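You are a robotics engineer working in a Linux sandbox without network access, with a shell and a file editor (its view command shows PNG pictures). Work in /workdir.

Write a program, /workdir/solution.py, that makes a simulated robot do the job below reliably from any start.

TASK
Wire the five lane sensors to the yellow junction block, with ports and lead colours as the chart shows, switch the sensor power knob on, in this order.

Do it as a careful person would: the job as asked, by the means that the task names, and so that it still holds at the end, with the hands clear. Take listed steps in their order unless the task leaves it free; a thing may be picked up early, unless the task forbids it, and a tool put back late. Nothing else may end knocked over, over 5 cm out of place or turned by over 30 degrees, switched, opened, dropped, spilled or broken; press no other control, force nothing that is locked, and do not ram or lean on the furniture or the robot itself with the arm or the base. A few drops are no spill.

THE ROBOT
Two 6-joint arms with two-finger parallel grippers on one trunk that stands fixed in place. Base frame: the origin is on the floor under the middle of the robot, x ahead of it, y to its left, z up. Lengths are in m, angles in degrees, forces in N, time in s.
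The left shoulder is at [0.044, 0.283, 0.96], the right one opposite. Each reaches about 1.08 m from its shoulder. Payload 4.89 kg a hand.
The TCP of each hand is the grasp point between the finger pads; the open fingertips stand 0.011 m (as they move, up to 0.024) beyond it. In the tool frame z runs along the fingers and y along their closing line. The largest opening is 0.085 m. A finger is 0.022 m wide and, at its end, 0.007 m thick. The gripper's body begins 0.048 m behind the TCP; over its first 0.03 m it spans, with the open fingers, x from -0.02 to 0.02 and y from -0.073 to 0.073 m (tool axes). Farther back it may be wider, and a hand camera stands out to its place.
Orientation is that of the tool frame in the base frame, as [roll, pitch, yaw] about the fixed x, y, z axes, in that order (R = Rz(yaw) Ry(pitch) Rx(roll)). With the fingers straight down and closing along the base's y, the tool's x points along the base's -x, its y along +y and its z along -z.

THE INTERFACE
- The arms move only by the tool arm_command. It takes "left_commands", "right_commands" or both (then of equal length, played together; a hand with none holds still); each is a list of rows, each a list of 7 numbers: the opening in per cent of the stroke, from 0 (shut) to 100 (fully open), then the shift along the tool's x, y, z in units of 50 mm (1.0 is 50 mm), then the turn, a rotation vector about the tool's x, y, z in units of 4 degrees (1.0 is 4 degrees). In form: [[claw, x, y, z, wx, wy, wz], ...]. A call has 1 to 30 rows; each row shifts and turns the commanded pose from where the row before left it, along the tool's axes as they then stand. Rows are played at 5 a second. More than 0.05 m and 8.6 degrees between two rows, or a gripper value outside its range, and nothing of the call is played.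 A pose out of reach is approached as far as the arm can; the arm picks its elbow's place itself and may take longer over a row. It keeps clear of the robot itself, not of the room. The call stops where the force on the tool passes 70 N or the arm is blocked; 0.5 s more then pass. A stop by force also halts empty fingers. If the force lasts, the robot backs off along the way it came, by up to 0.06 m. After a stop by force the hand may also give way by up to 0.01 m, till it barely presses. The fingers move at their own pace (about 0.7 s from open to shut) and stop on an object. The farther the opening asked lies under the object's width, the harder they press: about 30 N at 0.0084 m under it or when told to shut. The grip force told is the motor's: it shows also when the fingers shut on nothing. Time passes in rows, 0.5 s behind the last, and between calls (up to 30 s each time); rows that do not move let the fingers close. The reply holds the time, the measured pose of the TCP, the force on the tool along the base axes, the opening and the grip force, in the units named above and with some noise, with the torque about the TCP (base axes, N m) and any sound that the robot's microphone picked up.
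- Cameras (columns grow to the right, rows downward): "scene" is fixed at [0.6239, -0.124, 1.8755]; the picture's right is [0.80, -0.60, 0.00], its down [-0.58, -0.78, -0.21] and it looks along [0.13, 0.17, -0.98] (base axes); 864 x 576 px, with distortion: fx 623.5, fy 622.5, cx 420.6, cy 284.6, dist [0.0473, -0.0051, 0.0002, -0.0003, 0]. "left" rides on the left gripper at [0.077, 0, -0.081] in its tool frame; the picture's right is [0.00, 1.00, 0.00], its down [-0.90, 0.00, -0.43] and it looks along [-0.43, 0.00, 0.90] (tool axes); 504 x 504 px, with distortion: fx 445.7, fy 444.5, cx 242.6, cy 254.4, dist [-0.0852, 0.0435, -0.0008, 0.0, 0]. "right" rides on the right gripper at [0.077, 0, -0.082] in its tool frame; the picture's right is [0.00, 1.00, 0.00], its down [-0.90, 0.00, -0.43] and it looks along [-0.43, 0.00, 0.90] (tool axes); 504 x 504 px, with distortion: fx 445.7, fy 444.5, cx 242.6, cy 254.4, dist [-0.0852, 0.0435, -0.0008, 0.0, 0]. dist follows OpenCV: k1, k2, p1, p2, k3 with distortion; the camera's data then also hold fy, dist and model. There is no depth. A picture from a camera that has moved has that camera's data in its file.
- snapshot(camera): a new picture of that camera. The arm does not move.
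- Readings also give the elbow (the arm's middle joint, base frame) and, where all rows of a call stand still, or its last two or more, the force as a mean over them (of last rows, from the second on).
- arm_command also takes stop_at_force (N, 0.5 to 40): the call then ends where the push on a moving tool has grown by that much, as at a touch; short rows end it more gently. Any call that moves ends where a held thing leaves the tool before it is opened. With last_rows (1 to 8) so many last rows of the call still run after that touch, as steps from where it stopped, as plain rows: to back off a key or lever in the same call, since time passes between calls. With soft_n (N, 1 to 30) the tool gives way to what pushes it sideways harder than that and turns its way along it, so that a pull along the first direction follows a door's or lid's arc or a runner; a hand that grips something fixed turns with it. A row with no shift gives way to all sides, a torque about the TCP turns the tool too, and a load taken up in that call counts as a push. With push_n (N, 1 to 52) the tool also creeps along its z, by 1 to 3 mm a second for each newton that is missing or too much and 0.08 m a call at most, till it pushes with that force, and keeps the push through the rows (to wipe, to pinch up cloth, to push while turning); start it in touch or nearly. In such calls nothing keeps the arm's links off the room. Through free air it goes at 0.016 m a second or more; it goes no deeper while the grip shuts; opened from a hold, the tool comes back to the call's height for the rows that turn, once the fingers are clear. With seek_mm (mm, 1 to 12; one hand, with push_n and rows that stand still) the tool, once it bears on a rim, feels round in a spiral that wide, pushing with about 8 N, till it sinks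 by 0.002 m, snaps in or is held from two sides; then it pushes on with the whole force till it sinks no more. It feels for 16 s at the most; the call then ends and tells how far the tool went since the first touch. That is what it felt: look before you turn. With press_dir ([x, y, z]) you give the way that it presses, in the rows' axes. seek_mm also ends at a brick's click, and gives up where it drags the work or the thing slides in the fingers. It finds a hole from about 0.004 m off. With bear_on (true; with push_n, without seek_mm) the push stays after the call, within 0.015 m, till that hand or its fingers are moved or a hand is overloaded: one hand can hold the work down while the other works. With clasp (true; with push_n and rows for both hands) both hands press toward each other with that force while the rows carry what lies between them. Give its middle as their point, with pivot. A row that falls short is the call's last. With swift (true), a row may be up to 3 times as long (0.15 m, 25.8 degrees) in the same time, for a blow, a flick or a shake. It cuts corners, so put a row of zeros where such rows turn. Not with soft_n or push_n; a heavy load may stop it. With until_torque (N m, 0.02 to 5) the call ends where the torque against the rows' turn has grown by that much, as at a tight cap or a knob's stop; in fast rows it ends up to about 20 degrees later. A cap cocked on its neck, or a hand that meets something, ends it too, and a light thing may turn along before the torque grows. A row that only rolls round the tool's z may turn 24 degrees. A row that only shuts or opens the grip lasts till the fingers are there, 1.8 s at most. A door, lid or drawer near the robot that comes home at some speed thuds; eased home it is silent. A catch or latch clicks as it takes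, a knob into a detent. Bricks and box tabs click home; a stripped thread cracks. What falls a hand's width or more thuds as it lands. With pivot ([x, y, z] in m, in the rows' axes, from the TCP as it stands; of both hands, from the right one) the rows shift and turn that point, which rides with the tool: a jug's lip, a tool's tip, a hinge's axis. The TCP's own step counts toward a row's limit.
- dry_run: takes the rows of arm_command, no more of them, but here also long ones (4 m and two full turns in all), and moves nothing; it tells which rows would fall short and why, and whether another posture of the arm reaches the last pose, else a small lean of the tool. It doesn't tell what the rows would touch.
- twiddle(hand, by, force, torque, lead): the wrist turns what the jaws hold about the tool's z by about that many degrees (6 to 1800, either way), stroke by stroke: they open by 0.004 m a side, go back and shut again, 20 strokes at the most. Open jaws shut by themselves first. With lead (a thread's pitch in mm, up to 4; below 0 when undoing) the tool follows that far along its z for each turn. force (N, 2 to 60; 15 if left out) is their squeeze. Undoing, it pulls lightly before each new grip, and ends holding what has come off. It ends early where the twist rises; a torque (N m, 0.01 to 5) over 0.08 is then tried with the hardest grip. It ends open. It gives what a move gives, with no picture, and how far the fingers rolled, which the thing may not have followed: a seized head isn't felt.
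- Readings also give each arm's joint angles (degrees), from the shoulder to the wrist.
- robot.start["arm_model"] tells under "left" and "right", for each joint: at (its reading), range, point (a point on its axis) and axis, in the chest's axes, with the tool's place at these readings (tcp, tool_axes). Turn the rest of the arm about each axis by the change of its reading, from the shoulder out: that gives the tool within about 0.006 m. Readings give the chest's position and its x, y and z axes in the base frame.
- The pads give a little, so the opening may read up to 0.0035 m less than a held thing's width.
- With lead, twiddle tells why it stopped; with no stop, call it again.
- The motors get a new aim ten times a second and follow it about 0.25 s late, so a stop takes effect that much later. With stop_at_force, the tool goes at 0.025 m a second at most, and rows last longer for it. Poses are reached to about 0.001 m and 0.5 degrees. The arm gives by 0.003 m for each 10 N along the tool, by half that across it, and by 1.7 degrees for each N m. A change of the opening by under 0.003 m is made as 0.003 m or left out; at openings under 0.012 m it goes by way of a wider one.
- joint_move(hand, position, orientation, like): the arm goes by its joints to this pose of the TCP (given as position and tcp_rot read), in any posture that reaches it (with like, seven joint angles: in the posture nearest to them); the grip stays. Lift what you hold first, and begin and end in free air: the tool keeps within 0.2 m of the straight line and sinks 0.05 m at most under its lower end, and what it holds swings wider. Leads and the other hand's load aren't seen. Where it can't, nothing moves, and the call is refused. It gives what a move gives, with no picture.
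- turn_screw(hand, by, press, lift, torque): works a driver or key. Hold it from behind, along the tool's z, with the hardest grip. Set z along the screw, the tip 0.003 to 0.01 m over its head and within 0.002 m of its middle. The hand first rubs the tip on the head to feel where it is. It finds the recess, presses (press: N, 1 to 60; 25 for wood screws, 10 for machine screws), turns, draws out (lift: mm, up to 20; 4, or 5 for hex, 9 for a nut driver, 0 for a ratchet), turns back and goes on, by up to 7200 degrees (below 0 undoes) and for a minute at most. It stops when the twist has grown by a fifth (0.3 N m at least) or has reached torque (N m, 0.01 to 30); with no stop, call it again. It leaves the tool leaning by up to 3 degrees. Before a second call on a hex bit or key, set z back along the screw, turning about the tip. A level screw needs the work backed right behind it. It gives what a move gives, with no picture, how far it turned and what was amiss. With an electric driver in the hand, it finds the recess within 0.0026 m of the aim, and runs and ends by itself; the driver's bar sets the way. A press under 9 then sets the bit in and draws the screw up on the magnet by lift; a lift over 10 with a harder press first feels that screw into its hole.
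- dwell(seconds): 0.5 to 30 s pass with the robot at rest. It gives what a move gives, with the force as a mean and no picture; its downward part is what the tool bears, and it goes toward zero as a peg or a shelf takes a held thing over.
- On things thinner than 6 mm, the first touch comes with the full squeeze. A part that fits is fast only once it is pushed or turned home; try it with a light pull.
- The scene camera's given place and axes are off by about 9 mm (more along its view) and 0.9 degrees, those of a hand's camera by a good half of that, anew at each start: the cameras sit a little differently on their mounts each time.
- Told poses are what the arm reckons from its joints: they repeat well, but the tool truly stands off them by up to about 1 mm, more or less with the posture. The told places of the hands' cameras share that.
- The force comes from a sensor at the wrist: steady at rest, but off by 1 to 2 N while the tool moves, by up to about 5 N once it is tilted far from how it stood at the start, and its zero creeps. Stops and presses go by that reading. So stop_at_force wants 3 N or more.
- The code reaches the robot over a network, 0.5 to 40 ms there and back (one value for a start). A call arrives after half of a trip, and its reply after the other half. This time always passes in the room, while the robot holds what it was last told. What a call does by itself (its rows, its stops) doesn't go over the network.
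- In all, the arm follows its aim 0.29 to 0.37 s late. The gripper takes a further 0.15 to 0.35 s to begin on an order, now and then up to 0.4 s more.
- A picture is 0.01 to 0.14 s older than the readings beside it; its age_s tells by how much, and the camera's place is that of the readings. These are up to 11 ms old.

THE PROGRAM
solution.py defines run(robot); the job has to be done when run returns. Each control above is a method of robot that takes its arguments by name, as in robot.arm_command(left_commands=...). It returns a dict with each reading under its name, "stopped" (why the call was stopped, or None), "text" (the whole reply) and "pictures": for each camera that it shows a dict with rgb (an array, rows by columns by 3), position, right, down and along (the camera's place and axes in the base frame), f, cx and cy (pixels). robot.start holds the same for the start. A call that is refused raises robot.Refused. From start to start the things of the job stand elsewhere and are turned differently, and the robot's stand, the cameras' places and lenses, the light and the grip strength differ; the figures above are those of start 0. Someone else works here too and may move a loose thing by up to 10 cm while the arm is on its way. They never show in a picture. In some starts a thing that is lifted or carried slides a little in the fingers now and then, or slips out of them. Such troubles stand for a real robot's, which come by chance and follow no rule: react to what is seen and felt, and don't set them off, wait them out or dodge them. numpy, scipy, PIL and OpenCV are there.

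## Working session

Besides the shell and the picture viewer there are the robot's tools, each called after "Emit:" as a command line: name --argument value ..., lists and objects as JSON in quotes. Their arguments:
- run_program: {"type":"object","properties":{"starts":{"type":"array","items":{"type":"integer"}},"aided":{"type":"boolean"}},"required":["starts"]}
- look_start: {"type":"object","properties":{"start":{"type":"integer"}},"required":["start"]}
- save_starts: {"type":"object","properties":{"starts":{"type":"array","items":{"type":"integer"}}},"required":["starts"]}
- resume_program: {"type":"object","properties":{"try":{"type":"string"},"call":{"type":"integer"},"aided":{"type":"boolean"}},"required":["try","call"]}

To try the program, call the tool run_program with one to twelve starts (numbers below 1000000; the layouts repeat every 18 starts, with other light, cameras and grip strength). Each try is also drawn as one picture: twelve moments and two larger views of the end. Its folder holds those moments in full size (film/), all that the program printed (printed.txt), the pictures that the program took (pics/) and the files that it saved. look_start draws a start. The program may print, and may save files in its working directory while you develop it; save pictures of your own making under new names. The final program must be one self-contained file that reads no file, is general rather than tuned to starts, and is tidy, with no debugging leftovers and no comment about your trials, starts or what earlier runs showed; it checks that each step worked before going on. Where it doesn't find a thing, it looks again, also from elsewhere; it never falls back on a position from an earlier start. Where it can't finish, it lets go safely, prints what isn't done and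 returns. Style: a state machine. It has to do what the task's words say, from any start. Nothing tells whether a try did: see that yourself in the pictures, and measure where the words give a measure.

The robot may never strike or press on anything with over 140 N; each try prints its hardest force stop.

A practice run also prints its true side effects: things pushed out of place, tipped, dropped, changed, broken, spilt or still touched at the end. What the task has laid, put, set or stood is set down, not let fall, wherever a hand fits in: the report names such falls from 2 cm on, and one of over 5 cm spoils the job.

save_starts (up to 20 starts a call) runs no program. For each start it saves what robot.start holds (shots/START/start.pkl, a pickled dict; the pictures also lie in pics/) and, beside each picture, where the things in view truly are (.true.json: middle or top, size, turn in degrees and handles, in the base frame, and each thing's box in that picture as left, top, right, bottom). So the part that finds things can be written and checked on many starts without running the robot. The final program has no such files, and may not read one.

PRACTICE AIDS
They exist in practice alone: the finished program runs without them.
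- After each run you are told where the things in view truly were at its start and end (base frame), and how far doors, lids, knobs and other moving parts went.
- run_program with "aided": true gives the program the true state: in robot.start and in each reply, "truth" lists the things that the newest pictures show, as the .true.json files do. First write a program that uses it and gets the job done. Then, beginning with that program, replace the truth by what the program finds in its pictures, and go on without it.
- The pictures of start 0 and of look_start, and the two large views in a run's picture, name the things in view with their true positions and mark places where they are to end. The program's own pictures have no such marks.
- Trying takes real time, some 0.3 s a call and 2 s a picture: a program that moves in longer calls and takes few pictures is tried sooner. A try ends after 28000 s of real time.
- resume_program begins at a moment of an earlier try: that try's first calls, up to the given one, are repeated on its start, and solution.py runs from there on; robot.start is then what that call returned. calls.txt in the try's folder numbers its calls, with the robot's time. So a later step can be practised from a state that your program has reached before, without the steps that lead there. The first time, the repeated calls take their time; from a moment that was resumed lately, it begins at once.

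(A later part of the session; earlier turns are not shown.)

View /workdir/dev/m0.png

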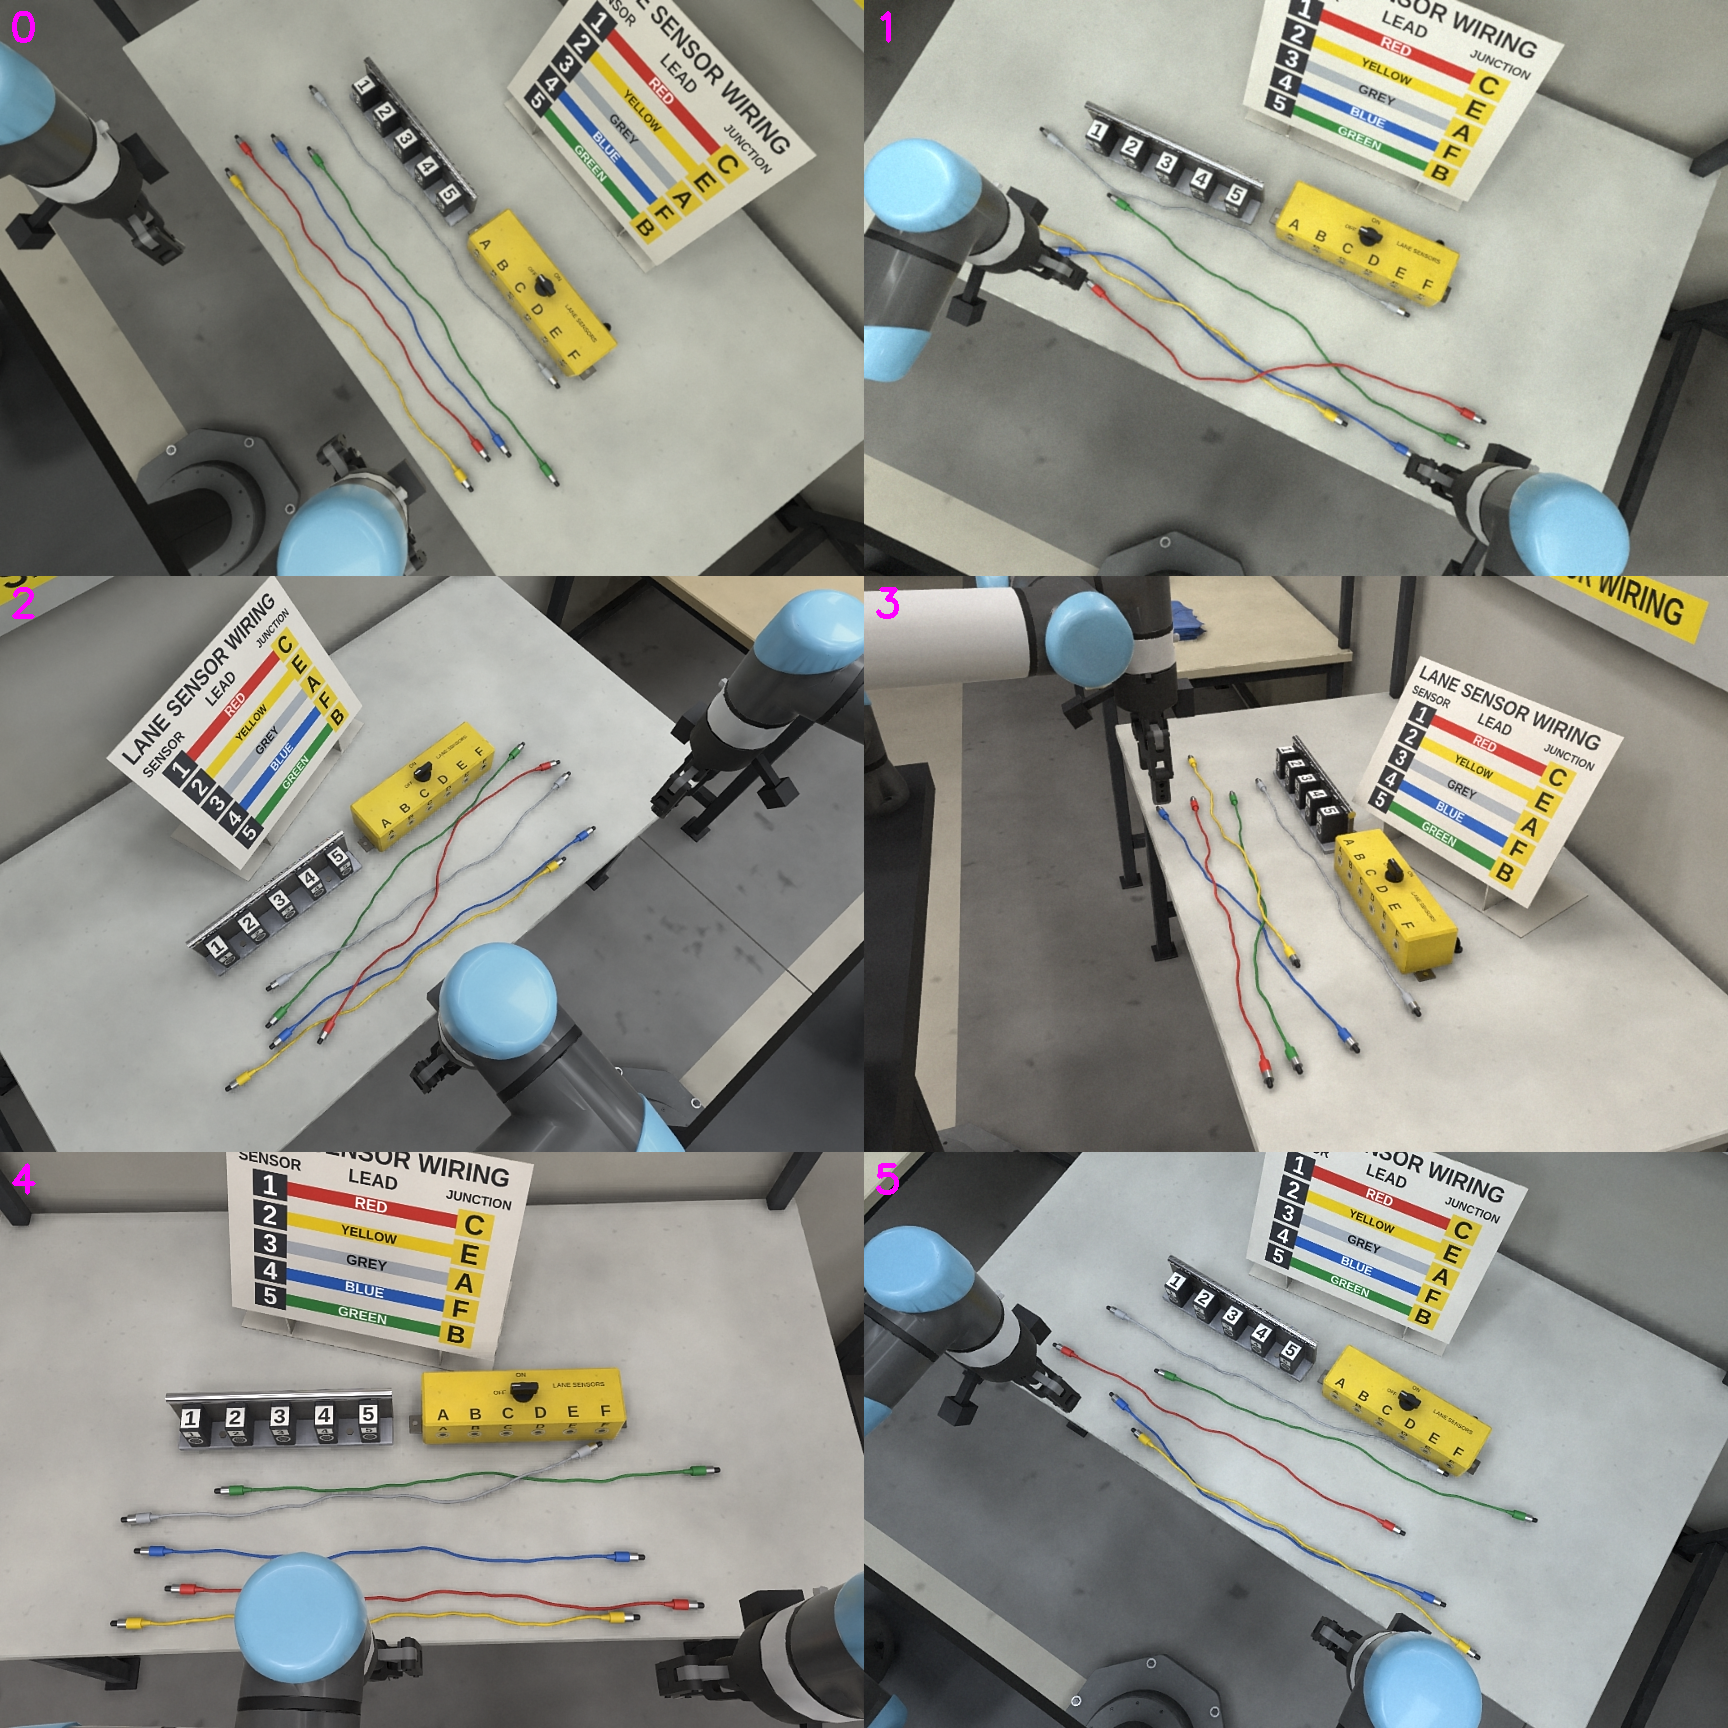

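View /workdir/dev/m1.png

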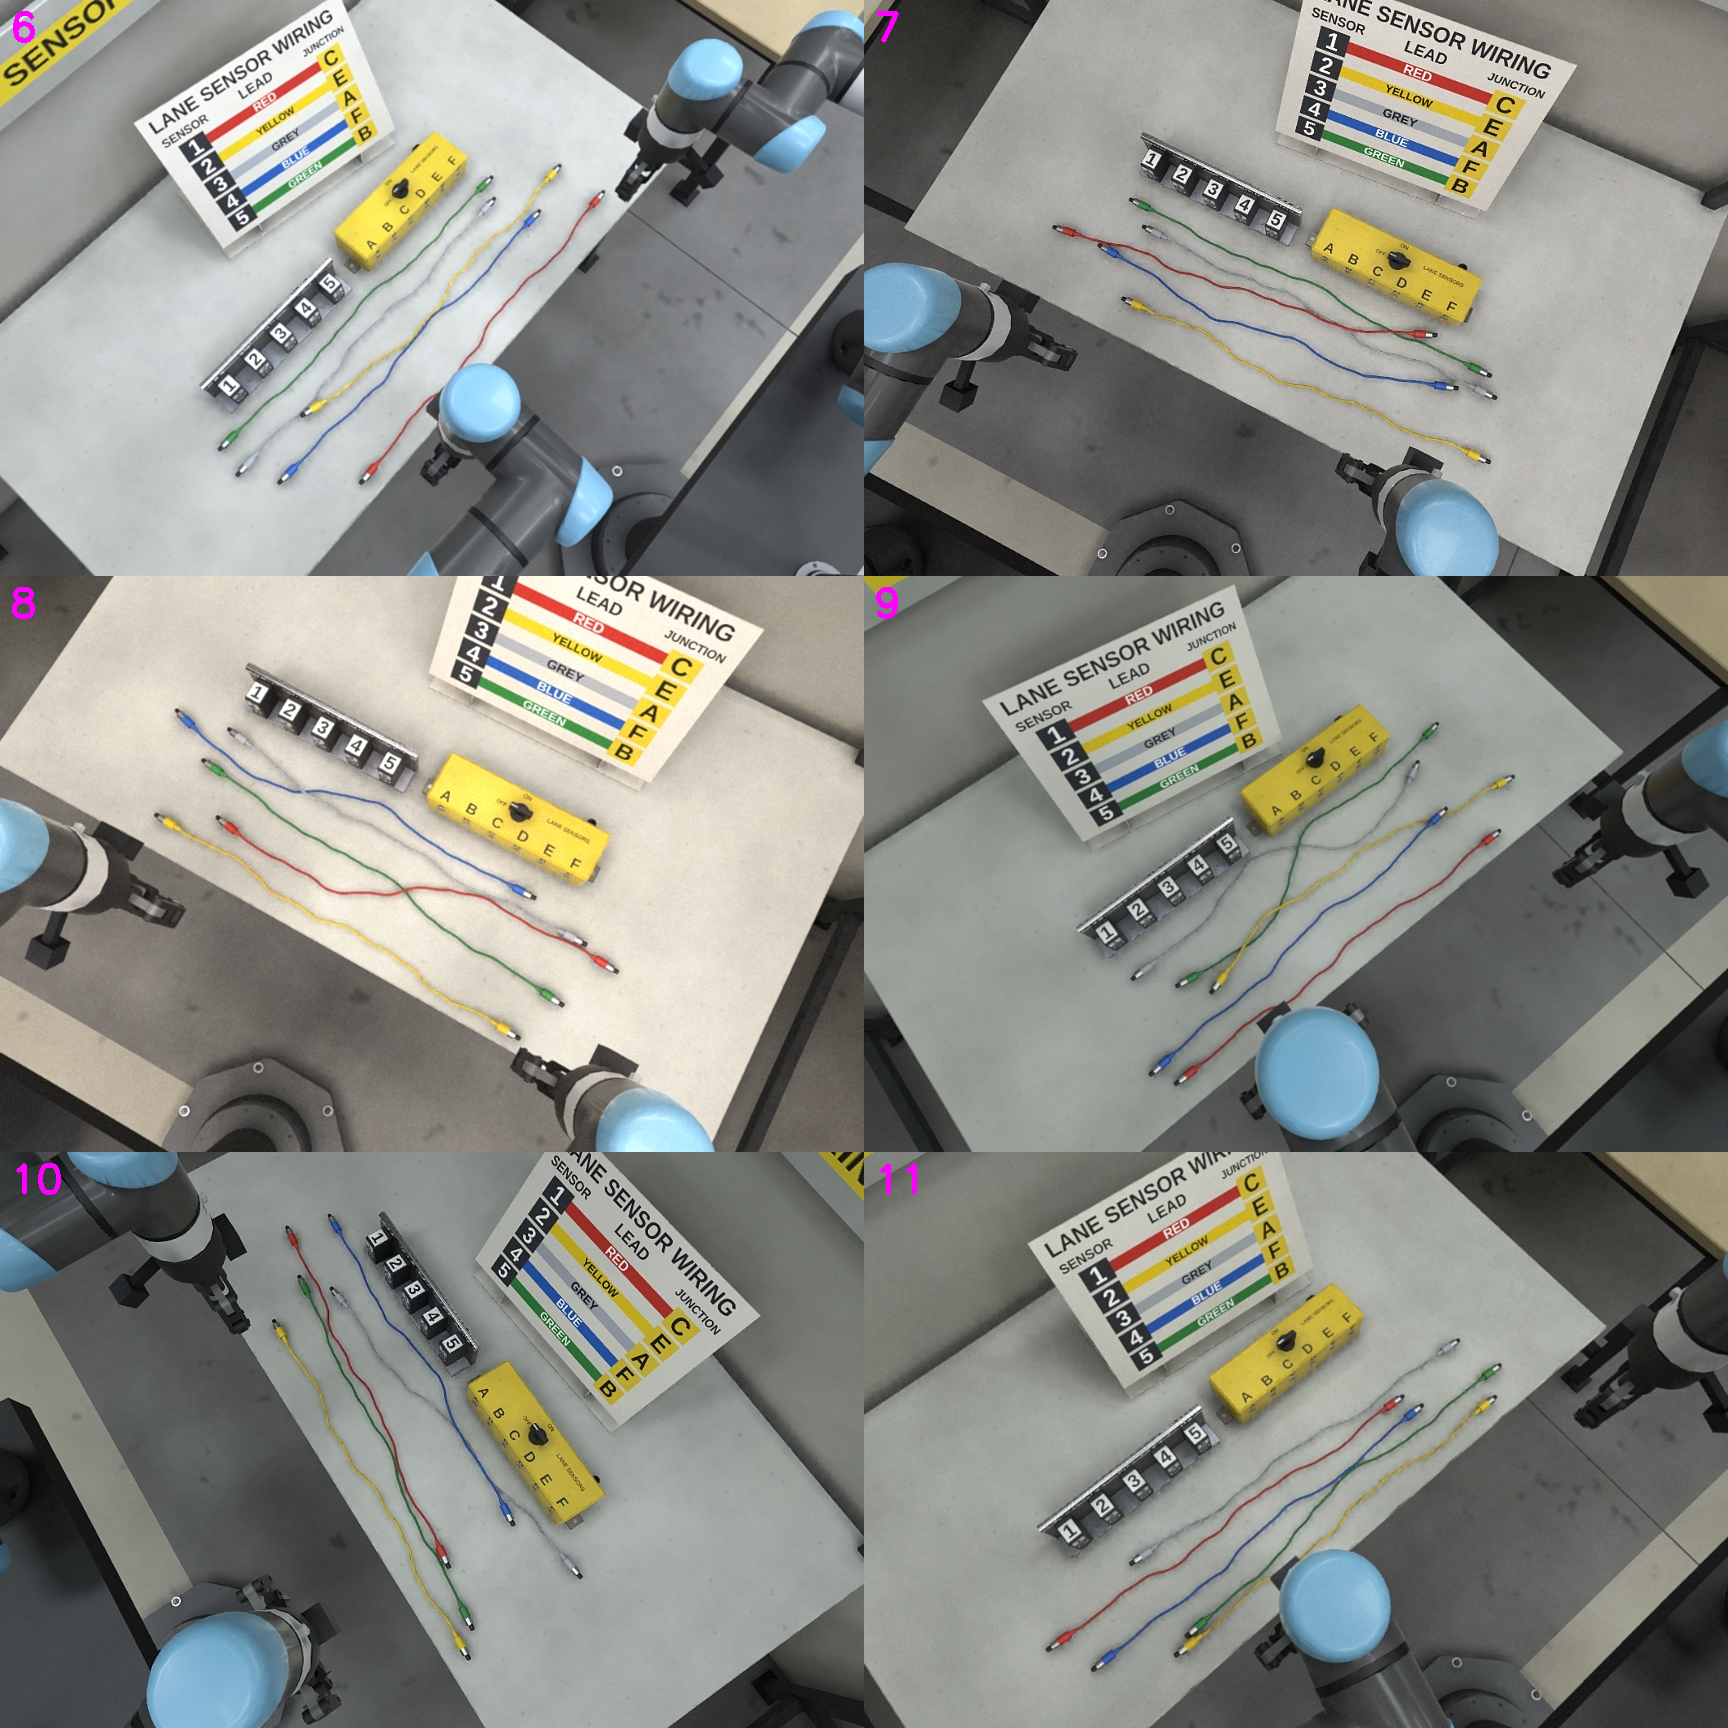

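View /workdir/dev/m2.png

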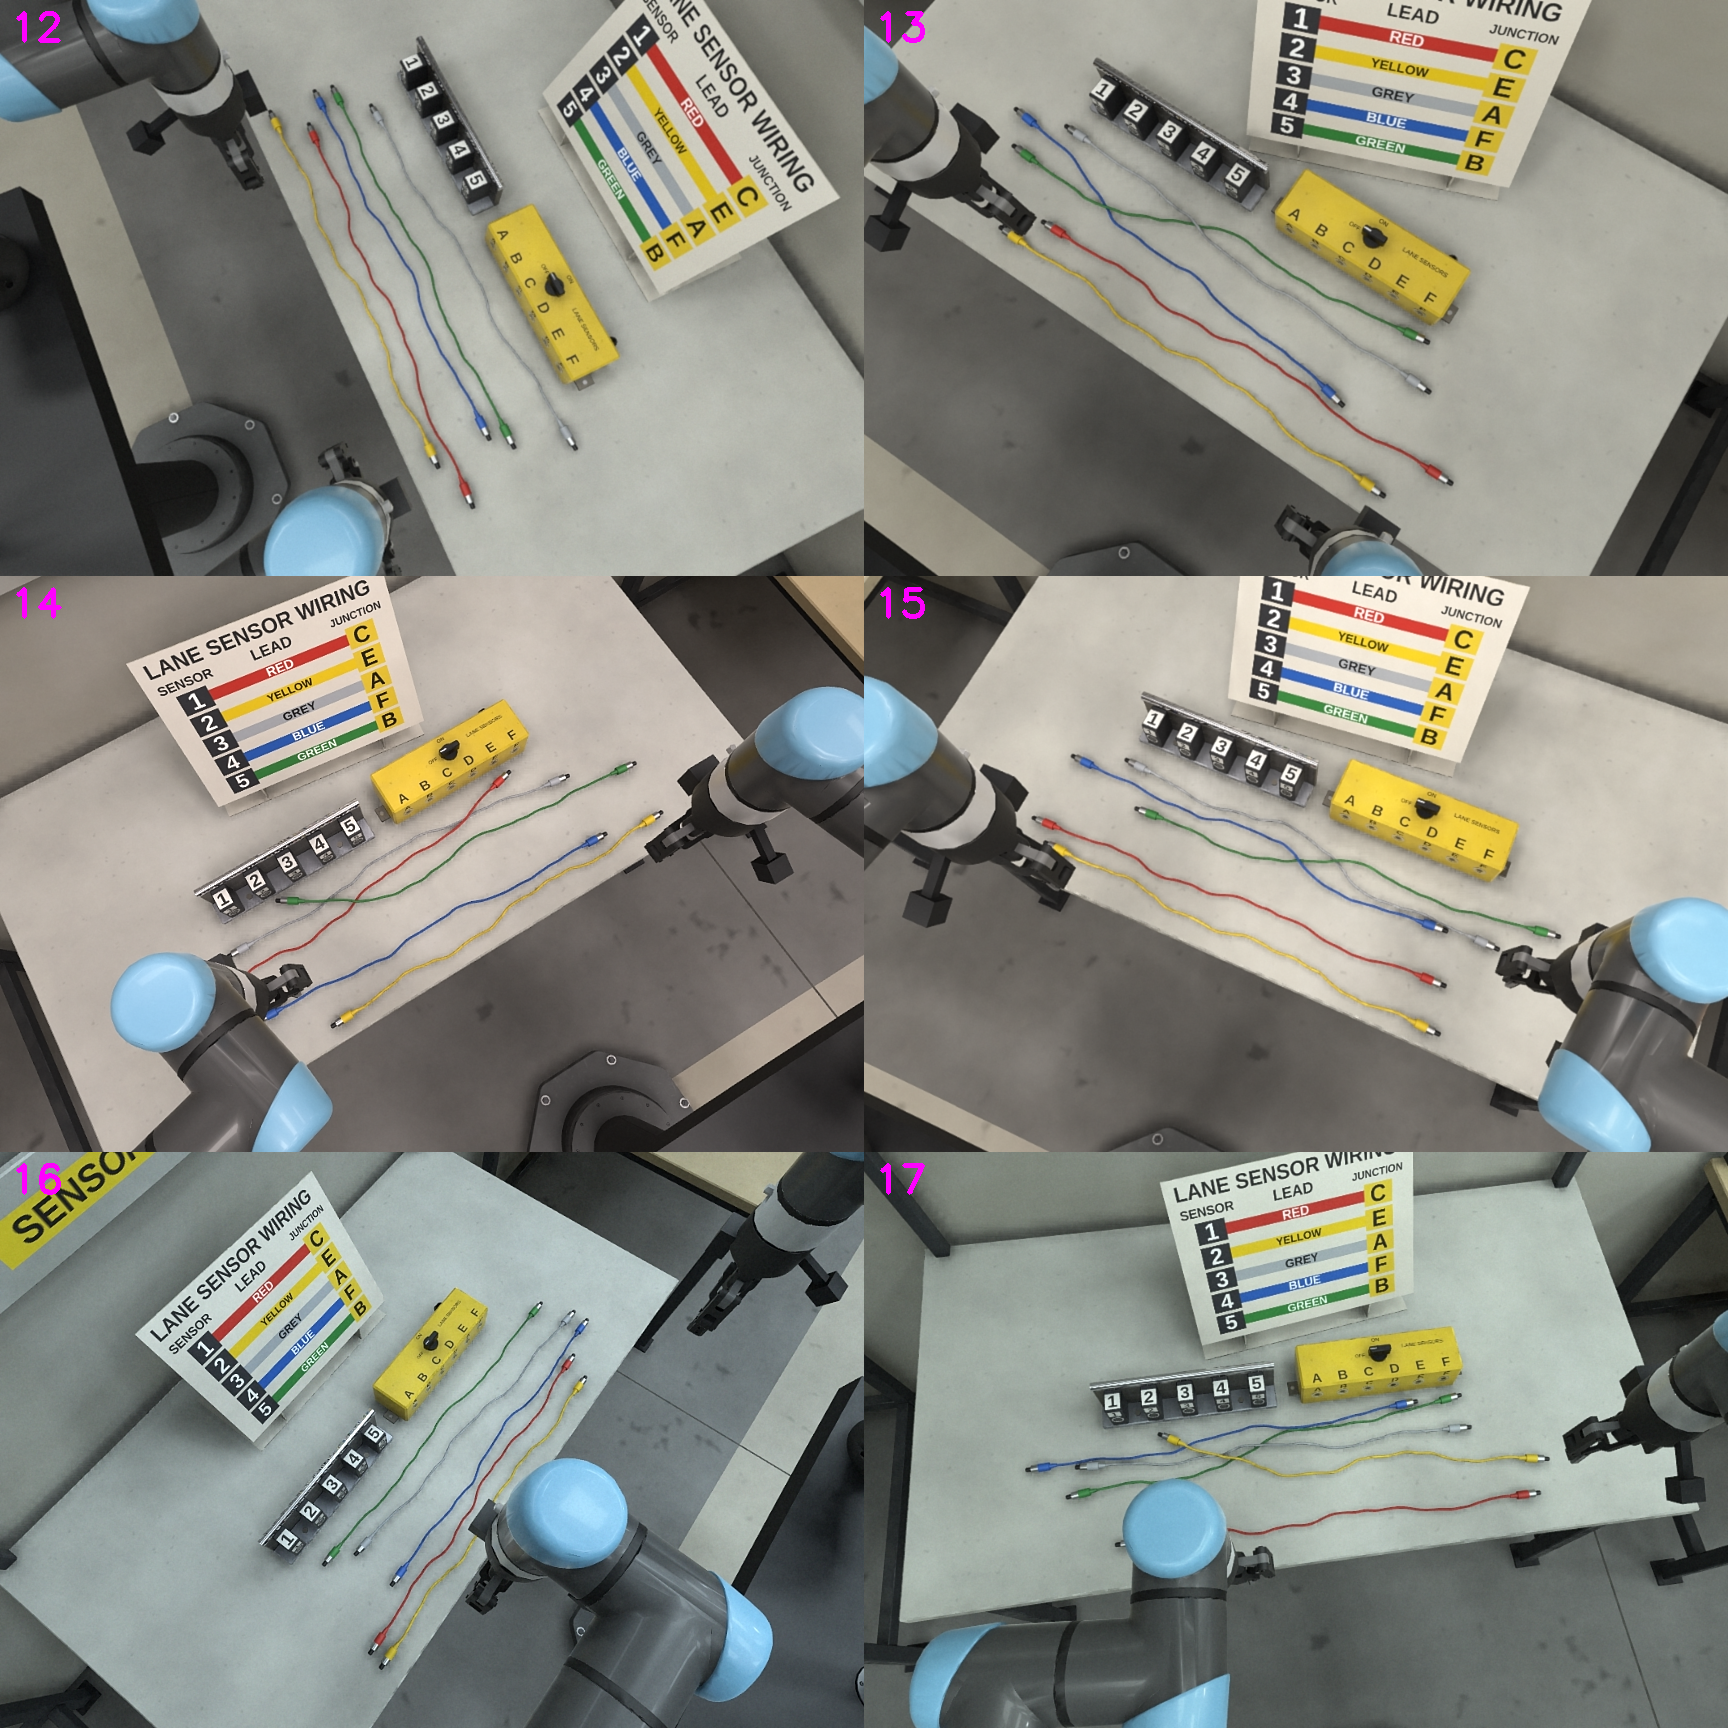

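```bash
cd /workdir; cat > dev/tab.py <<'E'
import json,pickle
for i in range(18):
    T={}
    for c in ('scene','left','right'):
        for t in json.load(open(f'shots/{i}/pics/000_{c}.true.json'))['things']:
            T[(t['name'],tuple(t['centre']))]=t
    s=pickle.load(open(f'shots/{i}/start.pkl','rb'))
    print(i,s['left_position'],s['right_position'],s['chest position'],s['left_tcp_rot'],'cam',s['pictures']['scene']['position'],s['pictures']['left']['f'],s['pictures']['right']['f'])
    print('   ',[ (t['pivot'],t['now']) for t in T.values() if 'knob' in t['name']], set(n for n,_ in T if 'plug' not in n and 'lead' not in n))
    for side in (1,-1):
        print('    ',' | '.join(f"{t['name'][:3]} {t['centre'][0]:.3f} {t['centre'][1]:.3f} {t['centre'][2]:.3f} y{t['yaw']:.0f} t{t['tilt']}" for t in sorted(T.values(),key=lambda t:t['centre'][0]) if 'plug' in t['name'] and (t['centre'][1]-0.1)*side>0))
E
python3 dev/tab.py
```

```text
0 [0.5101, 0.2316, 1.1897] [0.5366, -0.1624, 1.1721] [-0.0, 0.0001, 0.9602] [-180.0, 0.0, 180.0] cam [ 0.6239 -0.124   1.8755] 445.7 445.7
    [([0.918, -0.075, 0.817], 0.0)] {'sensor power knob'}
     yel 0.598 0.436 0.747 y7 t90 | red 0.649 0.481 0.747 y5 t90 | blu 0.705 0.442 0.747 y10 t90 | gre 0.746 0.381 0.747 y172 t90 | gre 0.822 0.483 0.747 y176 t90
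     yel 0.618 -0.249 0.747 y6 t90 | red 0.671 -0.227 0.747 y4 t90 | blu 0.705 -0.242 0.747 y3 t90 | gre 0.742 -0.328 0.747 y168 t90 | gre 0.845 -0.201 0.747 y179 t90
1 [0.6303, 0.33, 1.0968] [0.6028, -0.2302, 1.1184] [0.0, 0.0, 0.96] [-180.0, 0.0, -180.0] cam [0.5852 0.0038 1.9221] 445.7 445.7
    [([0.918, -0.025, 0.817], 0.0)] {'sensor power knob'}
     red 0.653 0.360 0.747 y-16 t90 | blu 0.687 0.445 0.747 y19 t90 | yel 0.711 0.578 0.747 y-2 t90 | gre 0.807 0.395 0.747 y160 t90 | gre 0.862 0.560 0.747 y-14 t90
     yel 0.629 -0.098 0.747 y174 t90 | blu 0.631 -0.227 0.747 y176 t90 | gre 0.680 -0.296 0.747 y178 t90 | red 0.731 -0.306 0.747 y177 t90 | gre 0.843 -0.119 0.747 y177 t90
2 [0.4865, 0.279, 1.1406] [0.5392, -0.1539, 1.13] [-0.0001, 0.0, 0.9599] [-180.0, 0.0, -180.0] cam [0.4689 0.3623 1.8388] 445.7 445.7
    [([0.918, -0.025, 0.817], 0.0)] {'sensor power knob'}
     red 0.669 0.407 0.748 y-153 t89 | yel 0.698 0.567 0.747 y2 t90 | blu 0.710 0.473 0.747 y177 t90 | gre 0.745 0.459 0.747 y125 t90 | gre 0.792 0.421 0.747 y174 t90
     yel 0.630 -0.115 0.747 y0 t90 | blu 0.638 -0.206 0.747 y-2 t90 | gre 0.754 -0.259 0.747 y6 t90 | red 0.797 -0.263 0.747 y-20 t90 | gre 0.865 -0.237 0.747 y95 t90
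3 [0.5233, 0.2012, 1.1675] [0.5256, -0.1948, 1.1094] [0.0, 0.0, 0.9599] [-180.0, 0.0, 180.0] cam [ 0.4035 -1.0701  1.5958] 445.7 445.7
    [([0.918, -0.125, 0.817], 0.0)] {'sensor power knob'}
     blu 0.602 0.297 0.747 y28 t90 | red 0.672 0.313 0.747 y175 t90 | yel 0.708 0.495 0.747 y177 t90 | gre 0.755 0.312 0.747 y168 t90 | gre 0.827 0.348 0.747 y176 t90
     red 0.612 -0.393 0.747 y-4 t90 | gre 0.654 -0.384 0.747 y-179 t90 | yel 0.718 -0.186 0.748 y1 t89 | blu 0.739 -0.374 0.747 y17 t90 | gre 0.855 -0.337 0.747 y179 t90
4 [0.4957, 0.2618, 1.1077] [0.4692, -0.0713, 1.1723] [-0.0002, -0.0002, 0.9602] [-180.0, 0.0, 180.0] cam [0.4147 0.194  1.8632] 445.7 445.7
    [([0.918, 0.025, 0.817], 0.0)] {'sensor power knob'}
     yel 0.609 0.590 0.747 y5 t90 | red 0.654 0.521 0.747 y0 t90 | blu 0.711 0.570 0.747 y10 t90 | gre 0.761 0.595 0.747 y5 t90 | gre 0.801 0.462 0.747 y2 t90
     yel 0.597 -0.095 0.747 y4 t90 | red 0.613 -0.187 0.747 y-1 t90 | blu 0.683 -0.114 0.747 y1 t90 | gre 0.813 -0.246 0.747 y-179 t90 | gre 0.851 -0.076 0.747 y-155 t90
5 [0.5585, 0.2753, 1.1275] [0.5007, -0.2521, 1.1552] [-0.0, -0.0, 0.96] [-180.0, 0.0, 180.0] cam [ 0.4846 -0.1504  1.909 ] 445.7 445.7
    [([0.918, -0.125, 0.817], 0.0)] {'sensor power knob'}
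     yel 0.614 0.258 0.747 y-8 t90 | blu 0.648 0.336 0.747 y-6 t90 | red 0.675 0.490 0.747 y7 t90 | gre 0.742 0.294 0.747 y180 t90 | gre 0.796 0.452 0.747 y177 t90
     yel 0.615 -0.426 0.747 y177 t90 | blu 0.654 -0.338 0.747 y17 t90 | red 0.724 -0.217 0.747 y7 t90 | gre 0.862 -0.229 0.747 y178 t90 | gre 0.869 -0.403 0.747 y-170 t90
6 [0.4963, 0.2599, 1.1632] [0.5567, -0.2493, 1.1025] [0.0001, -0.0001, 0.9599] [-180.0, -0.1, -180.0] cam [0.4546 0.4153 2.1962] 445.7 445.7
    [([0.918, -0.075, 0.817], 0.0)] {'sensor power knob'}
     red 0.605 0.357 0.747 y5 t90 | blu 0.714 0.454 0.747 y7 t90 | yel 0.763 0.342 0.747 y-13 t90 | gre 0.782 0.494 0.747 y176 t90 | gre 0.838 0.484 0.747 y171 t90
     red 0.628 -0.352 0.747 y4 t90 | blu 0.701 -0.231 0.747 y4 t90 | yel 0.733 -0.340 0.747 y10 t90 | gre 0.787 -0.191 0.747 y177 t90 | gre 0.823 -0.225 0.747 y167 t90
7 [0.532, 0.2677, 1.1058] [0.5719, -0.2204, 1.1082] [0.0, -0.0, 0.9601] [180.0, 0.0, -180.0] cam [ 0.605  -0.0668  1.9132] 445.7 445.7
    [([0.918, -0.125, 0.817], 0.0)] {'sensor power knob'}
     yel 0.640 0.279 0.747 y51 t90 | red 0.705 0.466 0.747 y16 t90 | blu 0.708 0.371 0.747 y76 t90 | gre 0.779 0.314 0.747 y174 t90 | gre 0.816 0.363 0.747 y170 t90
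     yel 0.676 -0.404 0.747 y5 t90 | blu 0.762 -0.303 0.747 y35 t90 | gre 0.785 -0.370 0.747 y168 t90 | gre 0.818 -0.346 0.747 y171 t90 | red 0.832 -0.229 0.748 y-137 t89
8 [0.5353, 0.1658, 1.1446] [0.5817, -0.3637, 1.1385] [0.0002, 0.0001, 0.9598] [-180.0, 0.0, 180.0] cam [ 0.6085 -0.1618  1.9012] 445.7 445.7
    [([0.918, -0.175, 0.817], 0.0)] {'sensor power knob'}
     yel 0.625 0.357 0.747 y3 t90 | red 0.670 0.261 0.748 y2 t90 | gre 0.748 0.338 0.747 y166 t90 | blu 0.801 0.429 0.748 y43 t90 | gre 0.819 0.329 0.748 y171 t90
     yel 0.597 -0.328 0.747 y2 t90 | gre 0.681 -0.367 0.747 y120 t90 | red 0.774 -0.421 0.748 y6 t90 | gre 0.788 -0.355 0.748 y9 t90 | blu 0.816 -0.243 0.748 y28 t90
9 [0.5305, 0.1816, 1.1763] [0.4939, -0.2651, 1.1026] [-0.0003, 0.0001, 0.9598] [-180.0, 0.1, -180.0] cam [0.5498 0.1783 1.8686] 445.7 445.7
    [([0.918, -0.175, 0.817], 0.0)] {'sensor power knob'}
     red 0.618 0.351 0.747 y2 t90 | blu 0.660 0.376 0.747 y13 t90 | yel 0.711 0.214 0.748 y10 t89 | gre 0.748 0.255 0.747 y-9 t90 | gre 0.812 0.310 0.747 y43 t90
     red 0.604 -0.358 0.747 y1 t90 | yel 0.674 -0.459 0.747 y162 t90 | blu 0.699 -0.307 0.752 y112 t93 | gre 0.801 -0.336 0.747 y-156 t90 | gre 0.847 -0.423 0.747 y-172 t90
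10 [0.5823, 0.3126, 1.1477] [0.4621, -0.1081, 1.1878] [0.0, -0.0001, 0.9601] [-180.0, 0.0, 180.0] cam [ 0.5913 -0.1261  1.8694] 445.7 445.7
    [([0.918, -0.025, 0.817], 0.0)] {'sensor power knob'}
     yel 0.637 0.432 0.747 y3 t90 | gre 0.726 0.489 0.747 y165 t90 | red 0.761 0.598 0.747 y-4 t90 | gre 0.772 0.432 0.747 y170 t90 | blu 0.850 0.575 0.747 y175 t90
     yel 0.609 -0.252 0.747 y2 t90 | gre 0.644 -0.215 0.747 y159 t90 | red 0.668 -0.105 0.747 y-5 t90 | blu 0.809 -0.106 0.748 y-12 t89 | gre 0.851 -0.247 0.747 y-178 t90
11 [0.5347, 0.1687, 1.1484] [0.4994, -0.2545, 1.1911] [0.0001, -0.0, 0.9601] [180.0, 0.0, 180.0] cam [0.5388 0.2199 1.9068] 445.7 445.7
    [([0.918, -0.125, 0.817], 0.0)] {'sensor power knob'}
     yel 0.627 0.335 0.747 y2 t90 | gre 0.641 0.303 0.747 y179 t90 | blu 0.698 0.450 0.747 y4 t90 | red 0.770 0.488 0.747 y-1 t90 | gre 0.795 0.302 0.747 y169 t90
     yel 0.608 -0.351 0.747 y8 t90 | gre 0.648 -0.404 0.747 y-2 t90 | blu 0.684 -0.235 0.747 y10 t90 | red 0.721 -0.219 0.747 y-1 t90 | gre 0.737 -0.380 0.747 y171 t90
12 [0.5632, 0.2674, 1.0999] [0.5258, -0.1931, 1.0863] [0.0002, 0.0001, 0.9599] [-179.9, 0.0, 180.0] cam [ 0.6131 -0.1662  1.8304] 445.7 445.7
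    [([0.918, -0.025, 0.817], 0.0)] {'sensor power knob'}
     yel 0.616 0.507 0.747 y6 t90 | red 0.671 0.450 0.747 y1 t90 | blu 0.710 0.511 0.747 y12 t90 | gre 0.745 0.504 0.747 y173 t90 | gre 0.797 0.434 0.747 y177 t90
     yel 0.617 -0.178 0.747 y5 t90 | red 0.641 -0.258 0.747 y0 t90 | blu 0.714 -0.174 0.747 y3 t90 | gre 0.745 -0.204 0.747 y169 t90 | gre 0.835 -0.250 0.747 y180 t90
13 [0.6189, 0.3203, 1.1293] [0.5258, -0.1931, 1.084] [-0.0, -0.0001, 0.9601] [180.0, 0.0, -180.0] cam [ 0.5731 -0.089   1.8839] 445.7 445.7
    [([0.918, -0.025, 0.817], 0.0)] {'sensor power knob'}
     yel 0.623 0.465 0.747 y4 t90 | red 0.669 0.415 0.747 y5 t90 | gre 0.745 0.536 0.747 y176 t90 | blu 0.798 0.575 0.747 y173 t90 | gre 0.822 0.487 0.747 y179 t90
     yel 0.611 -0.220 0.747 y3 t90 | red 0.681 -0.294 0.747 y4 t90 | blu 0.693 -0.099 0.747 y-10 t90 | gre 0.781 -0.198 0.747 y-3 t90 | gre 0.842 -0.157 0.747 y8 t90
14 [0.6334, 0.4243, 1.1312] [0.5431, -0.1397, 1.1449] [0.0002, 0.0, 0.9601] [-180.0, 0.0, 180.0] cam [0.5024 0.2442 1.9199] 445.7 445.7
    [([0.918, -0.025, 0.817], 0.0)] {'sensor power knob'}
     yel 0.604 0.388 0.747 y7 t90 | blu 0.679 0.502 0.747 y9 t90 | red 0.756 0.605 0.748 y169 t90 | gre 0.811 0.493 0.748 y25 t90 | gre 0.844 0.371 0.748 y-33 t90
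     yel 0.623 -0.296 0.747 y6 t90 | blu 0.645 -0.182 0.747 y0 t90 | gre 0.736 -0.314 0.748 y29 t90 | gre 0.783 -0.190 0.748 y172 t90 | red 0.841 -0.097 0.748 y13 t90
15 [0.5221, 0.2053, 1.1922] [0.6386, -0.3714, 1.0972] [0.0001, -0.0, 0.96] [180.0, 0.0, -180.0] cam [ 0.4381 -0.1412  1.881 ] 445.7 445.7
    [([0.918, -0.175, 0.817], 0.0)] {'sensor power knob'}
     yel 0.627 0.381 0.747 y3 t90 | red 0.661 0.422 0.747 y4 t90 | gre 0.749 0.267 0.747 y-179 t90 | blu 0.792 0.419 0.747 y-3 t90 | gre 0.823 0.327 0.747 y160 t90
     yel 0.599 -0.303 0.747 y2 t90 | red 0.673 -0.287 0.747 y4 t90 | blu 0.759 -0.259 0.747 y-178 t90 | gre 0.767 -0.346 0.747 y175 t90 | gre 0.823 -0.431 0.747 y7 t90
16 [0.5675, 0.2675, 1.1683] [0.5311, -0.1789, 1.1919] [-0.0, 0.0001, 0.96] [-180.0, 0.0, 180.0] cam [0.6081 0.4022 1.8332] 445.7 445.7
    [([0.918, -0.075, 0.817], 0.0)] {'sensor power knob'}
     yel 0.616 0.465 0.747 y5 t90 | red 0.648 0.458 0.747 y5 t90 | blu 0.689 0.338 0.747 y11 t90 | gre 0.780 0.335 0.747 y170 t90 | gre 0.818 0.387 0.747 y171 t90
     yel 0.617 -0.220 0.747 y4 t90 | red 0.665 -0.251 0.747 y4 t90 | blu 0.689 -0.347 0.747 y4 t90 | gre 0.726 -0.348 0.747 y172 t90 | gre 0.798 -0.322 0.747 y167 t90
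17 [0.5048, 0.2435, 1.1092] [0.5918, -0.2548, 1.1346] [-0.0001, -0.0, 0.96] [180.0, 0.0, 180.0] cam [0.3749 0.1786 1.8862] 445.7 445.7
    [([0.918, -0.075, 0.817], 0.0)] {'sensor power knob'}
     red 0.646 0.410 0.747 y3 t90 | gre 0.748 0.493 0.747 y-178 t90 | gre 0.798 0.476 0.747 y-2 t90 | blu 0.808 0.564 0.747 y-178 t90 | yel 0.831 0.325 0.747 y-33 t90
     red 0.637 -0.299 0.747 y2 t90 | yel 0.701 -0.333 0.747 y16 t90 | gre 0.779 -0.208 0.747 y176 t90 | gre 0.841 -0.204 0.747 y-178 t90 | blu 0.842 -0.119 0.747 y5 t90
```

```bash
cd /workdir; cat > dev/lib0.py <<'E'
import numpy as np, pickle, time
from scipy.spatial.transform import Rotation as Rot
def rpy(a): return Rot.from_euler('xyz',a,degrees=True).as_matrix()
DOWN=np.diag([-1.,1,-1])
def tool(yaw=0,lean=0,side=0):
    return Rot.from_euler('z',yaw,degrees=True).as_matrix()@Rot.from_euler('x',side,degrees=True).as_matrix()@Rot.from_euler('y',-lean,degrees=True).as_matrix()@DOWN
class H:
    def __init__(s,robot):
        s.r=robot; s.last=robot.start; s.grip={'left':100,'right':100}; s.n=0; s.st=dict(robot.start)
    def pose(s,h): return np.array(s.st[h+'_position']),rpy(s.st[h+'_tcp_rot'])
    def upd(s,r):
        s.last=r; s.st.update(r); return r
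    def rows(s,h,p,R,step=0.04,ang=7,grip=None,frm=None):
        p0,R0=frm or s.pose(h)
        if grip is not None: s.grip[h]=grip
        rv=Rot.from_matrix(R0.T@R).as_rotvec()
        n=max(1,int(np.ceil(max(np.linalg.norm(p-p0)/step,np.degrees(np.linalg.norm(rv))/ang))))
        out=[];Rc=R0
        for i in range(n):
            d=Rc.T@(p-p0)/n
            out.append([s.grip[h],*(d/0.05),*(np.degrees(rv)/n/4)])
            Rc=Rc@Rot.from_rotvec(rv/n).as_matrix()
        return [[float(v) for v in r] for r in out]
    def move(s,h,p,R=None,step=0.04,ang=7,grip=None,quiet=False,**kw):
        p=np.array(p,float)
        if R is None: R=s.pose(h)[1]
        rows=s.rows(h,p,R,step,ang,grip)
        for i in range(0,len(rows),30):
            r=s.upd(s.r.arm_command(**{h+'_commands':rows[i:i+30]},**kw))
            if r['stopped']: break
        q,Q=s.pose(h)
        if not quiet: print(f"t={r['clock']} {h} to {p.round(4)} err {((q-p)*1000).round(1)} {np.degrees(Rot.from_matrix(Q.T@R).magnitude()):.2f} F {r[h+'_wrist_force']} gap {r[h+'_finger_gap']} gf {r[h+'_grasp_force']} stop {r['stopped']} pics {list(r.get('pictures',{}))}")
        return r
    def snap(s,c,name):
        r=s.upd(s.r.snapshot(camera=c))
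        pickle.dump({'pic':r['pictures'][c],'st':{k:v for k,v in s.st.items() if k not in('pictures','arm_model')}},open(name+'.pkl','wb'))
        return r['pictures'][c]
E
cat > dev/e1.py <<'E'
def run(robot):
    h=H(robot)
    ky=-0.075
    r=h.move('right',[0.72,ky,0.92],tool(0,10)); print(r['text'])
    r=h.snap('right','a'); print(h.last['text'])
    h.move('right',[0.80,ky,0.84],tool(0,30)); h.snap('right','b')
    h.move('right',[0.80,ky+0.06,0.81],tool(0,45)); h.snap('right','c')
    h.move('right',[0.84,ky+0.0,0.92],tool(0,20)); h.snap('right','d')
    h.move('right',[0.67,-0.23,0.80],tool(0,0)); h.snap('right','e')
    h.move('right',[0.67,-0.23,0.80],tool(-90,20)); h.snap('right','f')
    h.move('right',[0.67,-0.23,0.90],tool(0,0))
    h.move('right',[0.55,-0.40,1.0],tool(0,0))
    h.move('left',[0.72,0.26,0.92],tool(0,10)); h.snap('left','g')
    h.move('left',[0.80,0.26,0.84],tool(0,30)); h.snap('left','h')
    h.move('left',[0.80,0.26,0.81],tool(0,45)); h.snap('left','i')
    h.move('left',[0.70,0.45,0.83],tool(0,25)); h.snap('left','j')
    h.move('left',[0.65,0.48,0.80],tool(90,25)); h.snap('left','k')
    h.snap('scene','l')
    for p,R in (([0.918,-0.075,0.83],tool(0,0)),([0.918,0.025,0.83],tool(0,0)),([0.918,0.025,0.83],tool(0,20))):
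        rows=h.rows('right',np.array(p),R,step=1,ang=180)
        r=robot.dry_run(right_commands=rows); print(r)
E
cat dev/lib0.py dev/e1.py > solution.py
```

```text
(no output)
```

Emit:
run_program --starts '[0]' --aided true

```text
start 0: the program ran to its end; ended at 28 s after 28 calls; force stops 0; side effects: none; picture: runs/002_start0/film.png
truly, at the start (base frame, m): yellow lead middle [0.608, 0.093, 0.743]; yellow plug middle [0.598, 0.436, 0.747], turned 7.0 degrees; yellow plug middle [0.618, -0.249, 0.747], turned 6.0 degrees; red lead middle [0.66, 0.127, 0.743]; red plug middle [0.649, 0.481, 0.747], turned 5.0 degrees; red plug middle [0.671, -0.227, 0.747], turned 4.0 degrees; blue lead middle [0.704, 0.1, 0.743]; blue plug middle [0.705, 0.442, 0.747], turned 10.0 degrees; blue plug middle [0.705, -0.242, 0.747], turned 3.0 degrees; green lead middle [0.743, 0.027, 0.743]; green plug middle [0.746, 0.381, 0.747], turned 172.0 degrees; green plug middle [0.742, -0.328, 0.747], turned 168.0 degrees; grey lead middle [0.833, 0.141, 0.743]; grey plug middle [0.822, 0.483, 0.747], turned 176.0 degrees; grey plug middle [0.845, -0.201, 0.747], turned 179.0 degrees; sensor power knob middle [0.918, -0.075, 0.829], turned to 0.0 degrees (shut 0.0, open 90.0)
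truly, at the end (base frame, m): yellow lead middle [0.608, 0.093, 0.743]; yellow plug middle [0.598, 0.436, 0.747], turned 7.0 degrees; yellow plug middle [0.618, -0.249, 0.747], turned 6.0 degrees; red lead middle [0.66, 0.127, 0.743]; red plug middle [0.649, 0.481, 0.747], turned 5.0 degrees; red plug middle [0.671, -0.227, 0.747], turned 4.0 degrees; blue lead middle [0.704, 0.1, 0.743]; blue plug middle [0.705, 0.442, 0.747], turned 10.0 degrees; blue plug middle [0.705, -0.242, 0.747], turned 3.0 degrees; green lead middle [0.743, 0.027, 0.743]; green plug middle [0.746, 0.381, 0.747], turned 172.0 degrees; green plug middle [0.742, -0.328, 0.747], turned 168.0 degrees; grey lead middle [0.833, 0.141, 0.743]; grey plug middle [0.822, 0.483, 0.747], turned 176.0 degrees; grey plug middle [0.845, -0.201, 0.747], turned 179.0 degrees; sensor power knob middle [0.918, -0.075, 0.829], turned to 0.0 degrees (shut 0.0, open 90.0)
truly, parts that move: sensor power knob turns from 0 (shut) to 90 (open) degrees: 0 at the start, 0 to 0 on the way, 0 at the end
0.093, 0.743], 'corners': [[0.599, 0.41, 0.747], [0.599, 0.41, 0.747], [0.617, -0.223, 0.747], [0.617, -0.223, 0.747]], 'top_z': 0.747}, {'name': 'yellow plug', 'centre': [0.598, 0.436, 0.747], 'size': [0.015, 0.015, 0.055], 'yaw': 7.0, 'tilt': 90, 'foot_top_z': [0.74, 0.755]}, {'name': 'yellow plug', 'centre': [0.618, -0.249, 0.747], 'size': [0.015, 0.015, 0.055], 'yaw': 6.0, 'tilt': 90, 'foot_top_z': [0.74, 0.755]}, {'name': 'red lead', 'centre': [0.66, 0.127, 0.743], 'corners': [[0.65, 0.456, 0.747], [0.65, 0.456, 0.747], [0.671, -0.202, 0.747], [0.671, -0.202, 0.747]], 'top_z': 0.747}, {'name': 'red plug', 'centre': [0.649, 0.481, 0.747], 'size': [0.015, 0.015, 0.055], 'yaw': 5.0, 'tilt': 90, 'foot_top_z': [0.74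, 0.755]}, {'name': 'red plug', 'centre': [0.671, -0.227, 0.747], 'size': [0.015, 0.015, 0.055], 'yaw': 4.0, 'tilt': 90, 'foot_top_z': [0.74, 0.755]}, {'name': 'blue lead', 'centre': [0.704, 0.1, 0.743], 'corners': [[0.705, 0.417, 0.747], [0.705, 0.417, 0.747], [0.705, -0.217, 0.747], [0.705, -0.217, 0.747]], 'top_z': 0.747}, {'name': 'blue plug', 'centre': [0.705, 0.442, 0.747], 'size': [0.015, 0.015, 0.055], 'yaw': 10.0, 'tilt': 90, 'foot_top_z': [0.74, 0.755]}, {'name': 'blue plug', 'centre': [0.705, -0.242, 0.747], 'size': [0.015, 0.015, 0.055], 'yaw': 3.0, 'tilt': 90, 'foot_top_z': [0.74, 0.755]}, {'name': 'green lead', 'centre': [0.743, 0.027, 0.743], 'corners': [[0.746, 0.356, 0.747], [0.746, 0.356, 0.747], [0.742, -0.302, 0.747], [0.742, -0.302, 0.747]], 'top_z': 0.747}, {'name': 'green plug', 'centre': [0.746, 0.381, 0.747], 'size': [0.015, 0.015, 0.055], 'yaw': 172.0, 'tilt': 90, 'foot_top_z': [0.74, 0.755]}, {'name': 'green plug', 'centre': [0.742, -0.328, 0.747], 'size': [0.015, 0.015, 0.055], 'yaw': 168.0, 'tilt': 90, 'foot_top_z': [0.74, 0.755]}, {'name': 'grey lead', 'centre': [0.833, 0.141, 0.743], 'corners': [[0.823, 0.458, 0.747], [0.823, 0.458, 0.747], [0.845, -0.176, 0.747], [0.845, -0.176, 0.747]], 'top_z': 0.747}, {'name': 'grey plug', 'centre': [0.822, 0.483, 0.747], 'size': [0.015, 0.015, 0.055], 'yaw': 176.0, 'tilt': 90, 'foot_top_z': [0.74, 0.755]}, {'name': 'grey plug', 'centre': [0.845, -0.201, 0.747], 'size': [0.015, 0.015, 0.055], 'yaw': 179.0, 'tilt': 90, 'foot_top_z': [0.74, 0.755]}, {'name': 'sensor power knob', 'centre': [0.918, -0.075, 0.829], 'handles': [[0.918, -0.075, 0.834]], 'moves': 'turns', 'axis': [0.0, 0.0, -1.0], 'pivot': [0.918, -0.075, 0.817], 'now': 0.0, 'shut_open': [0.0, 90.0]}], 'pictures': {}}
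```

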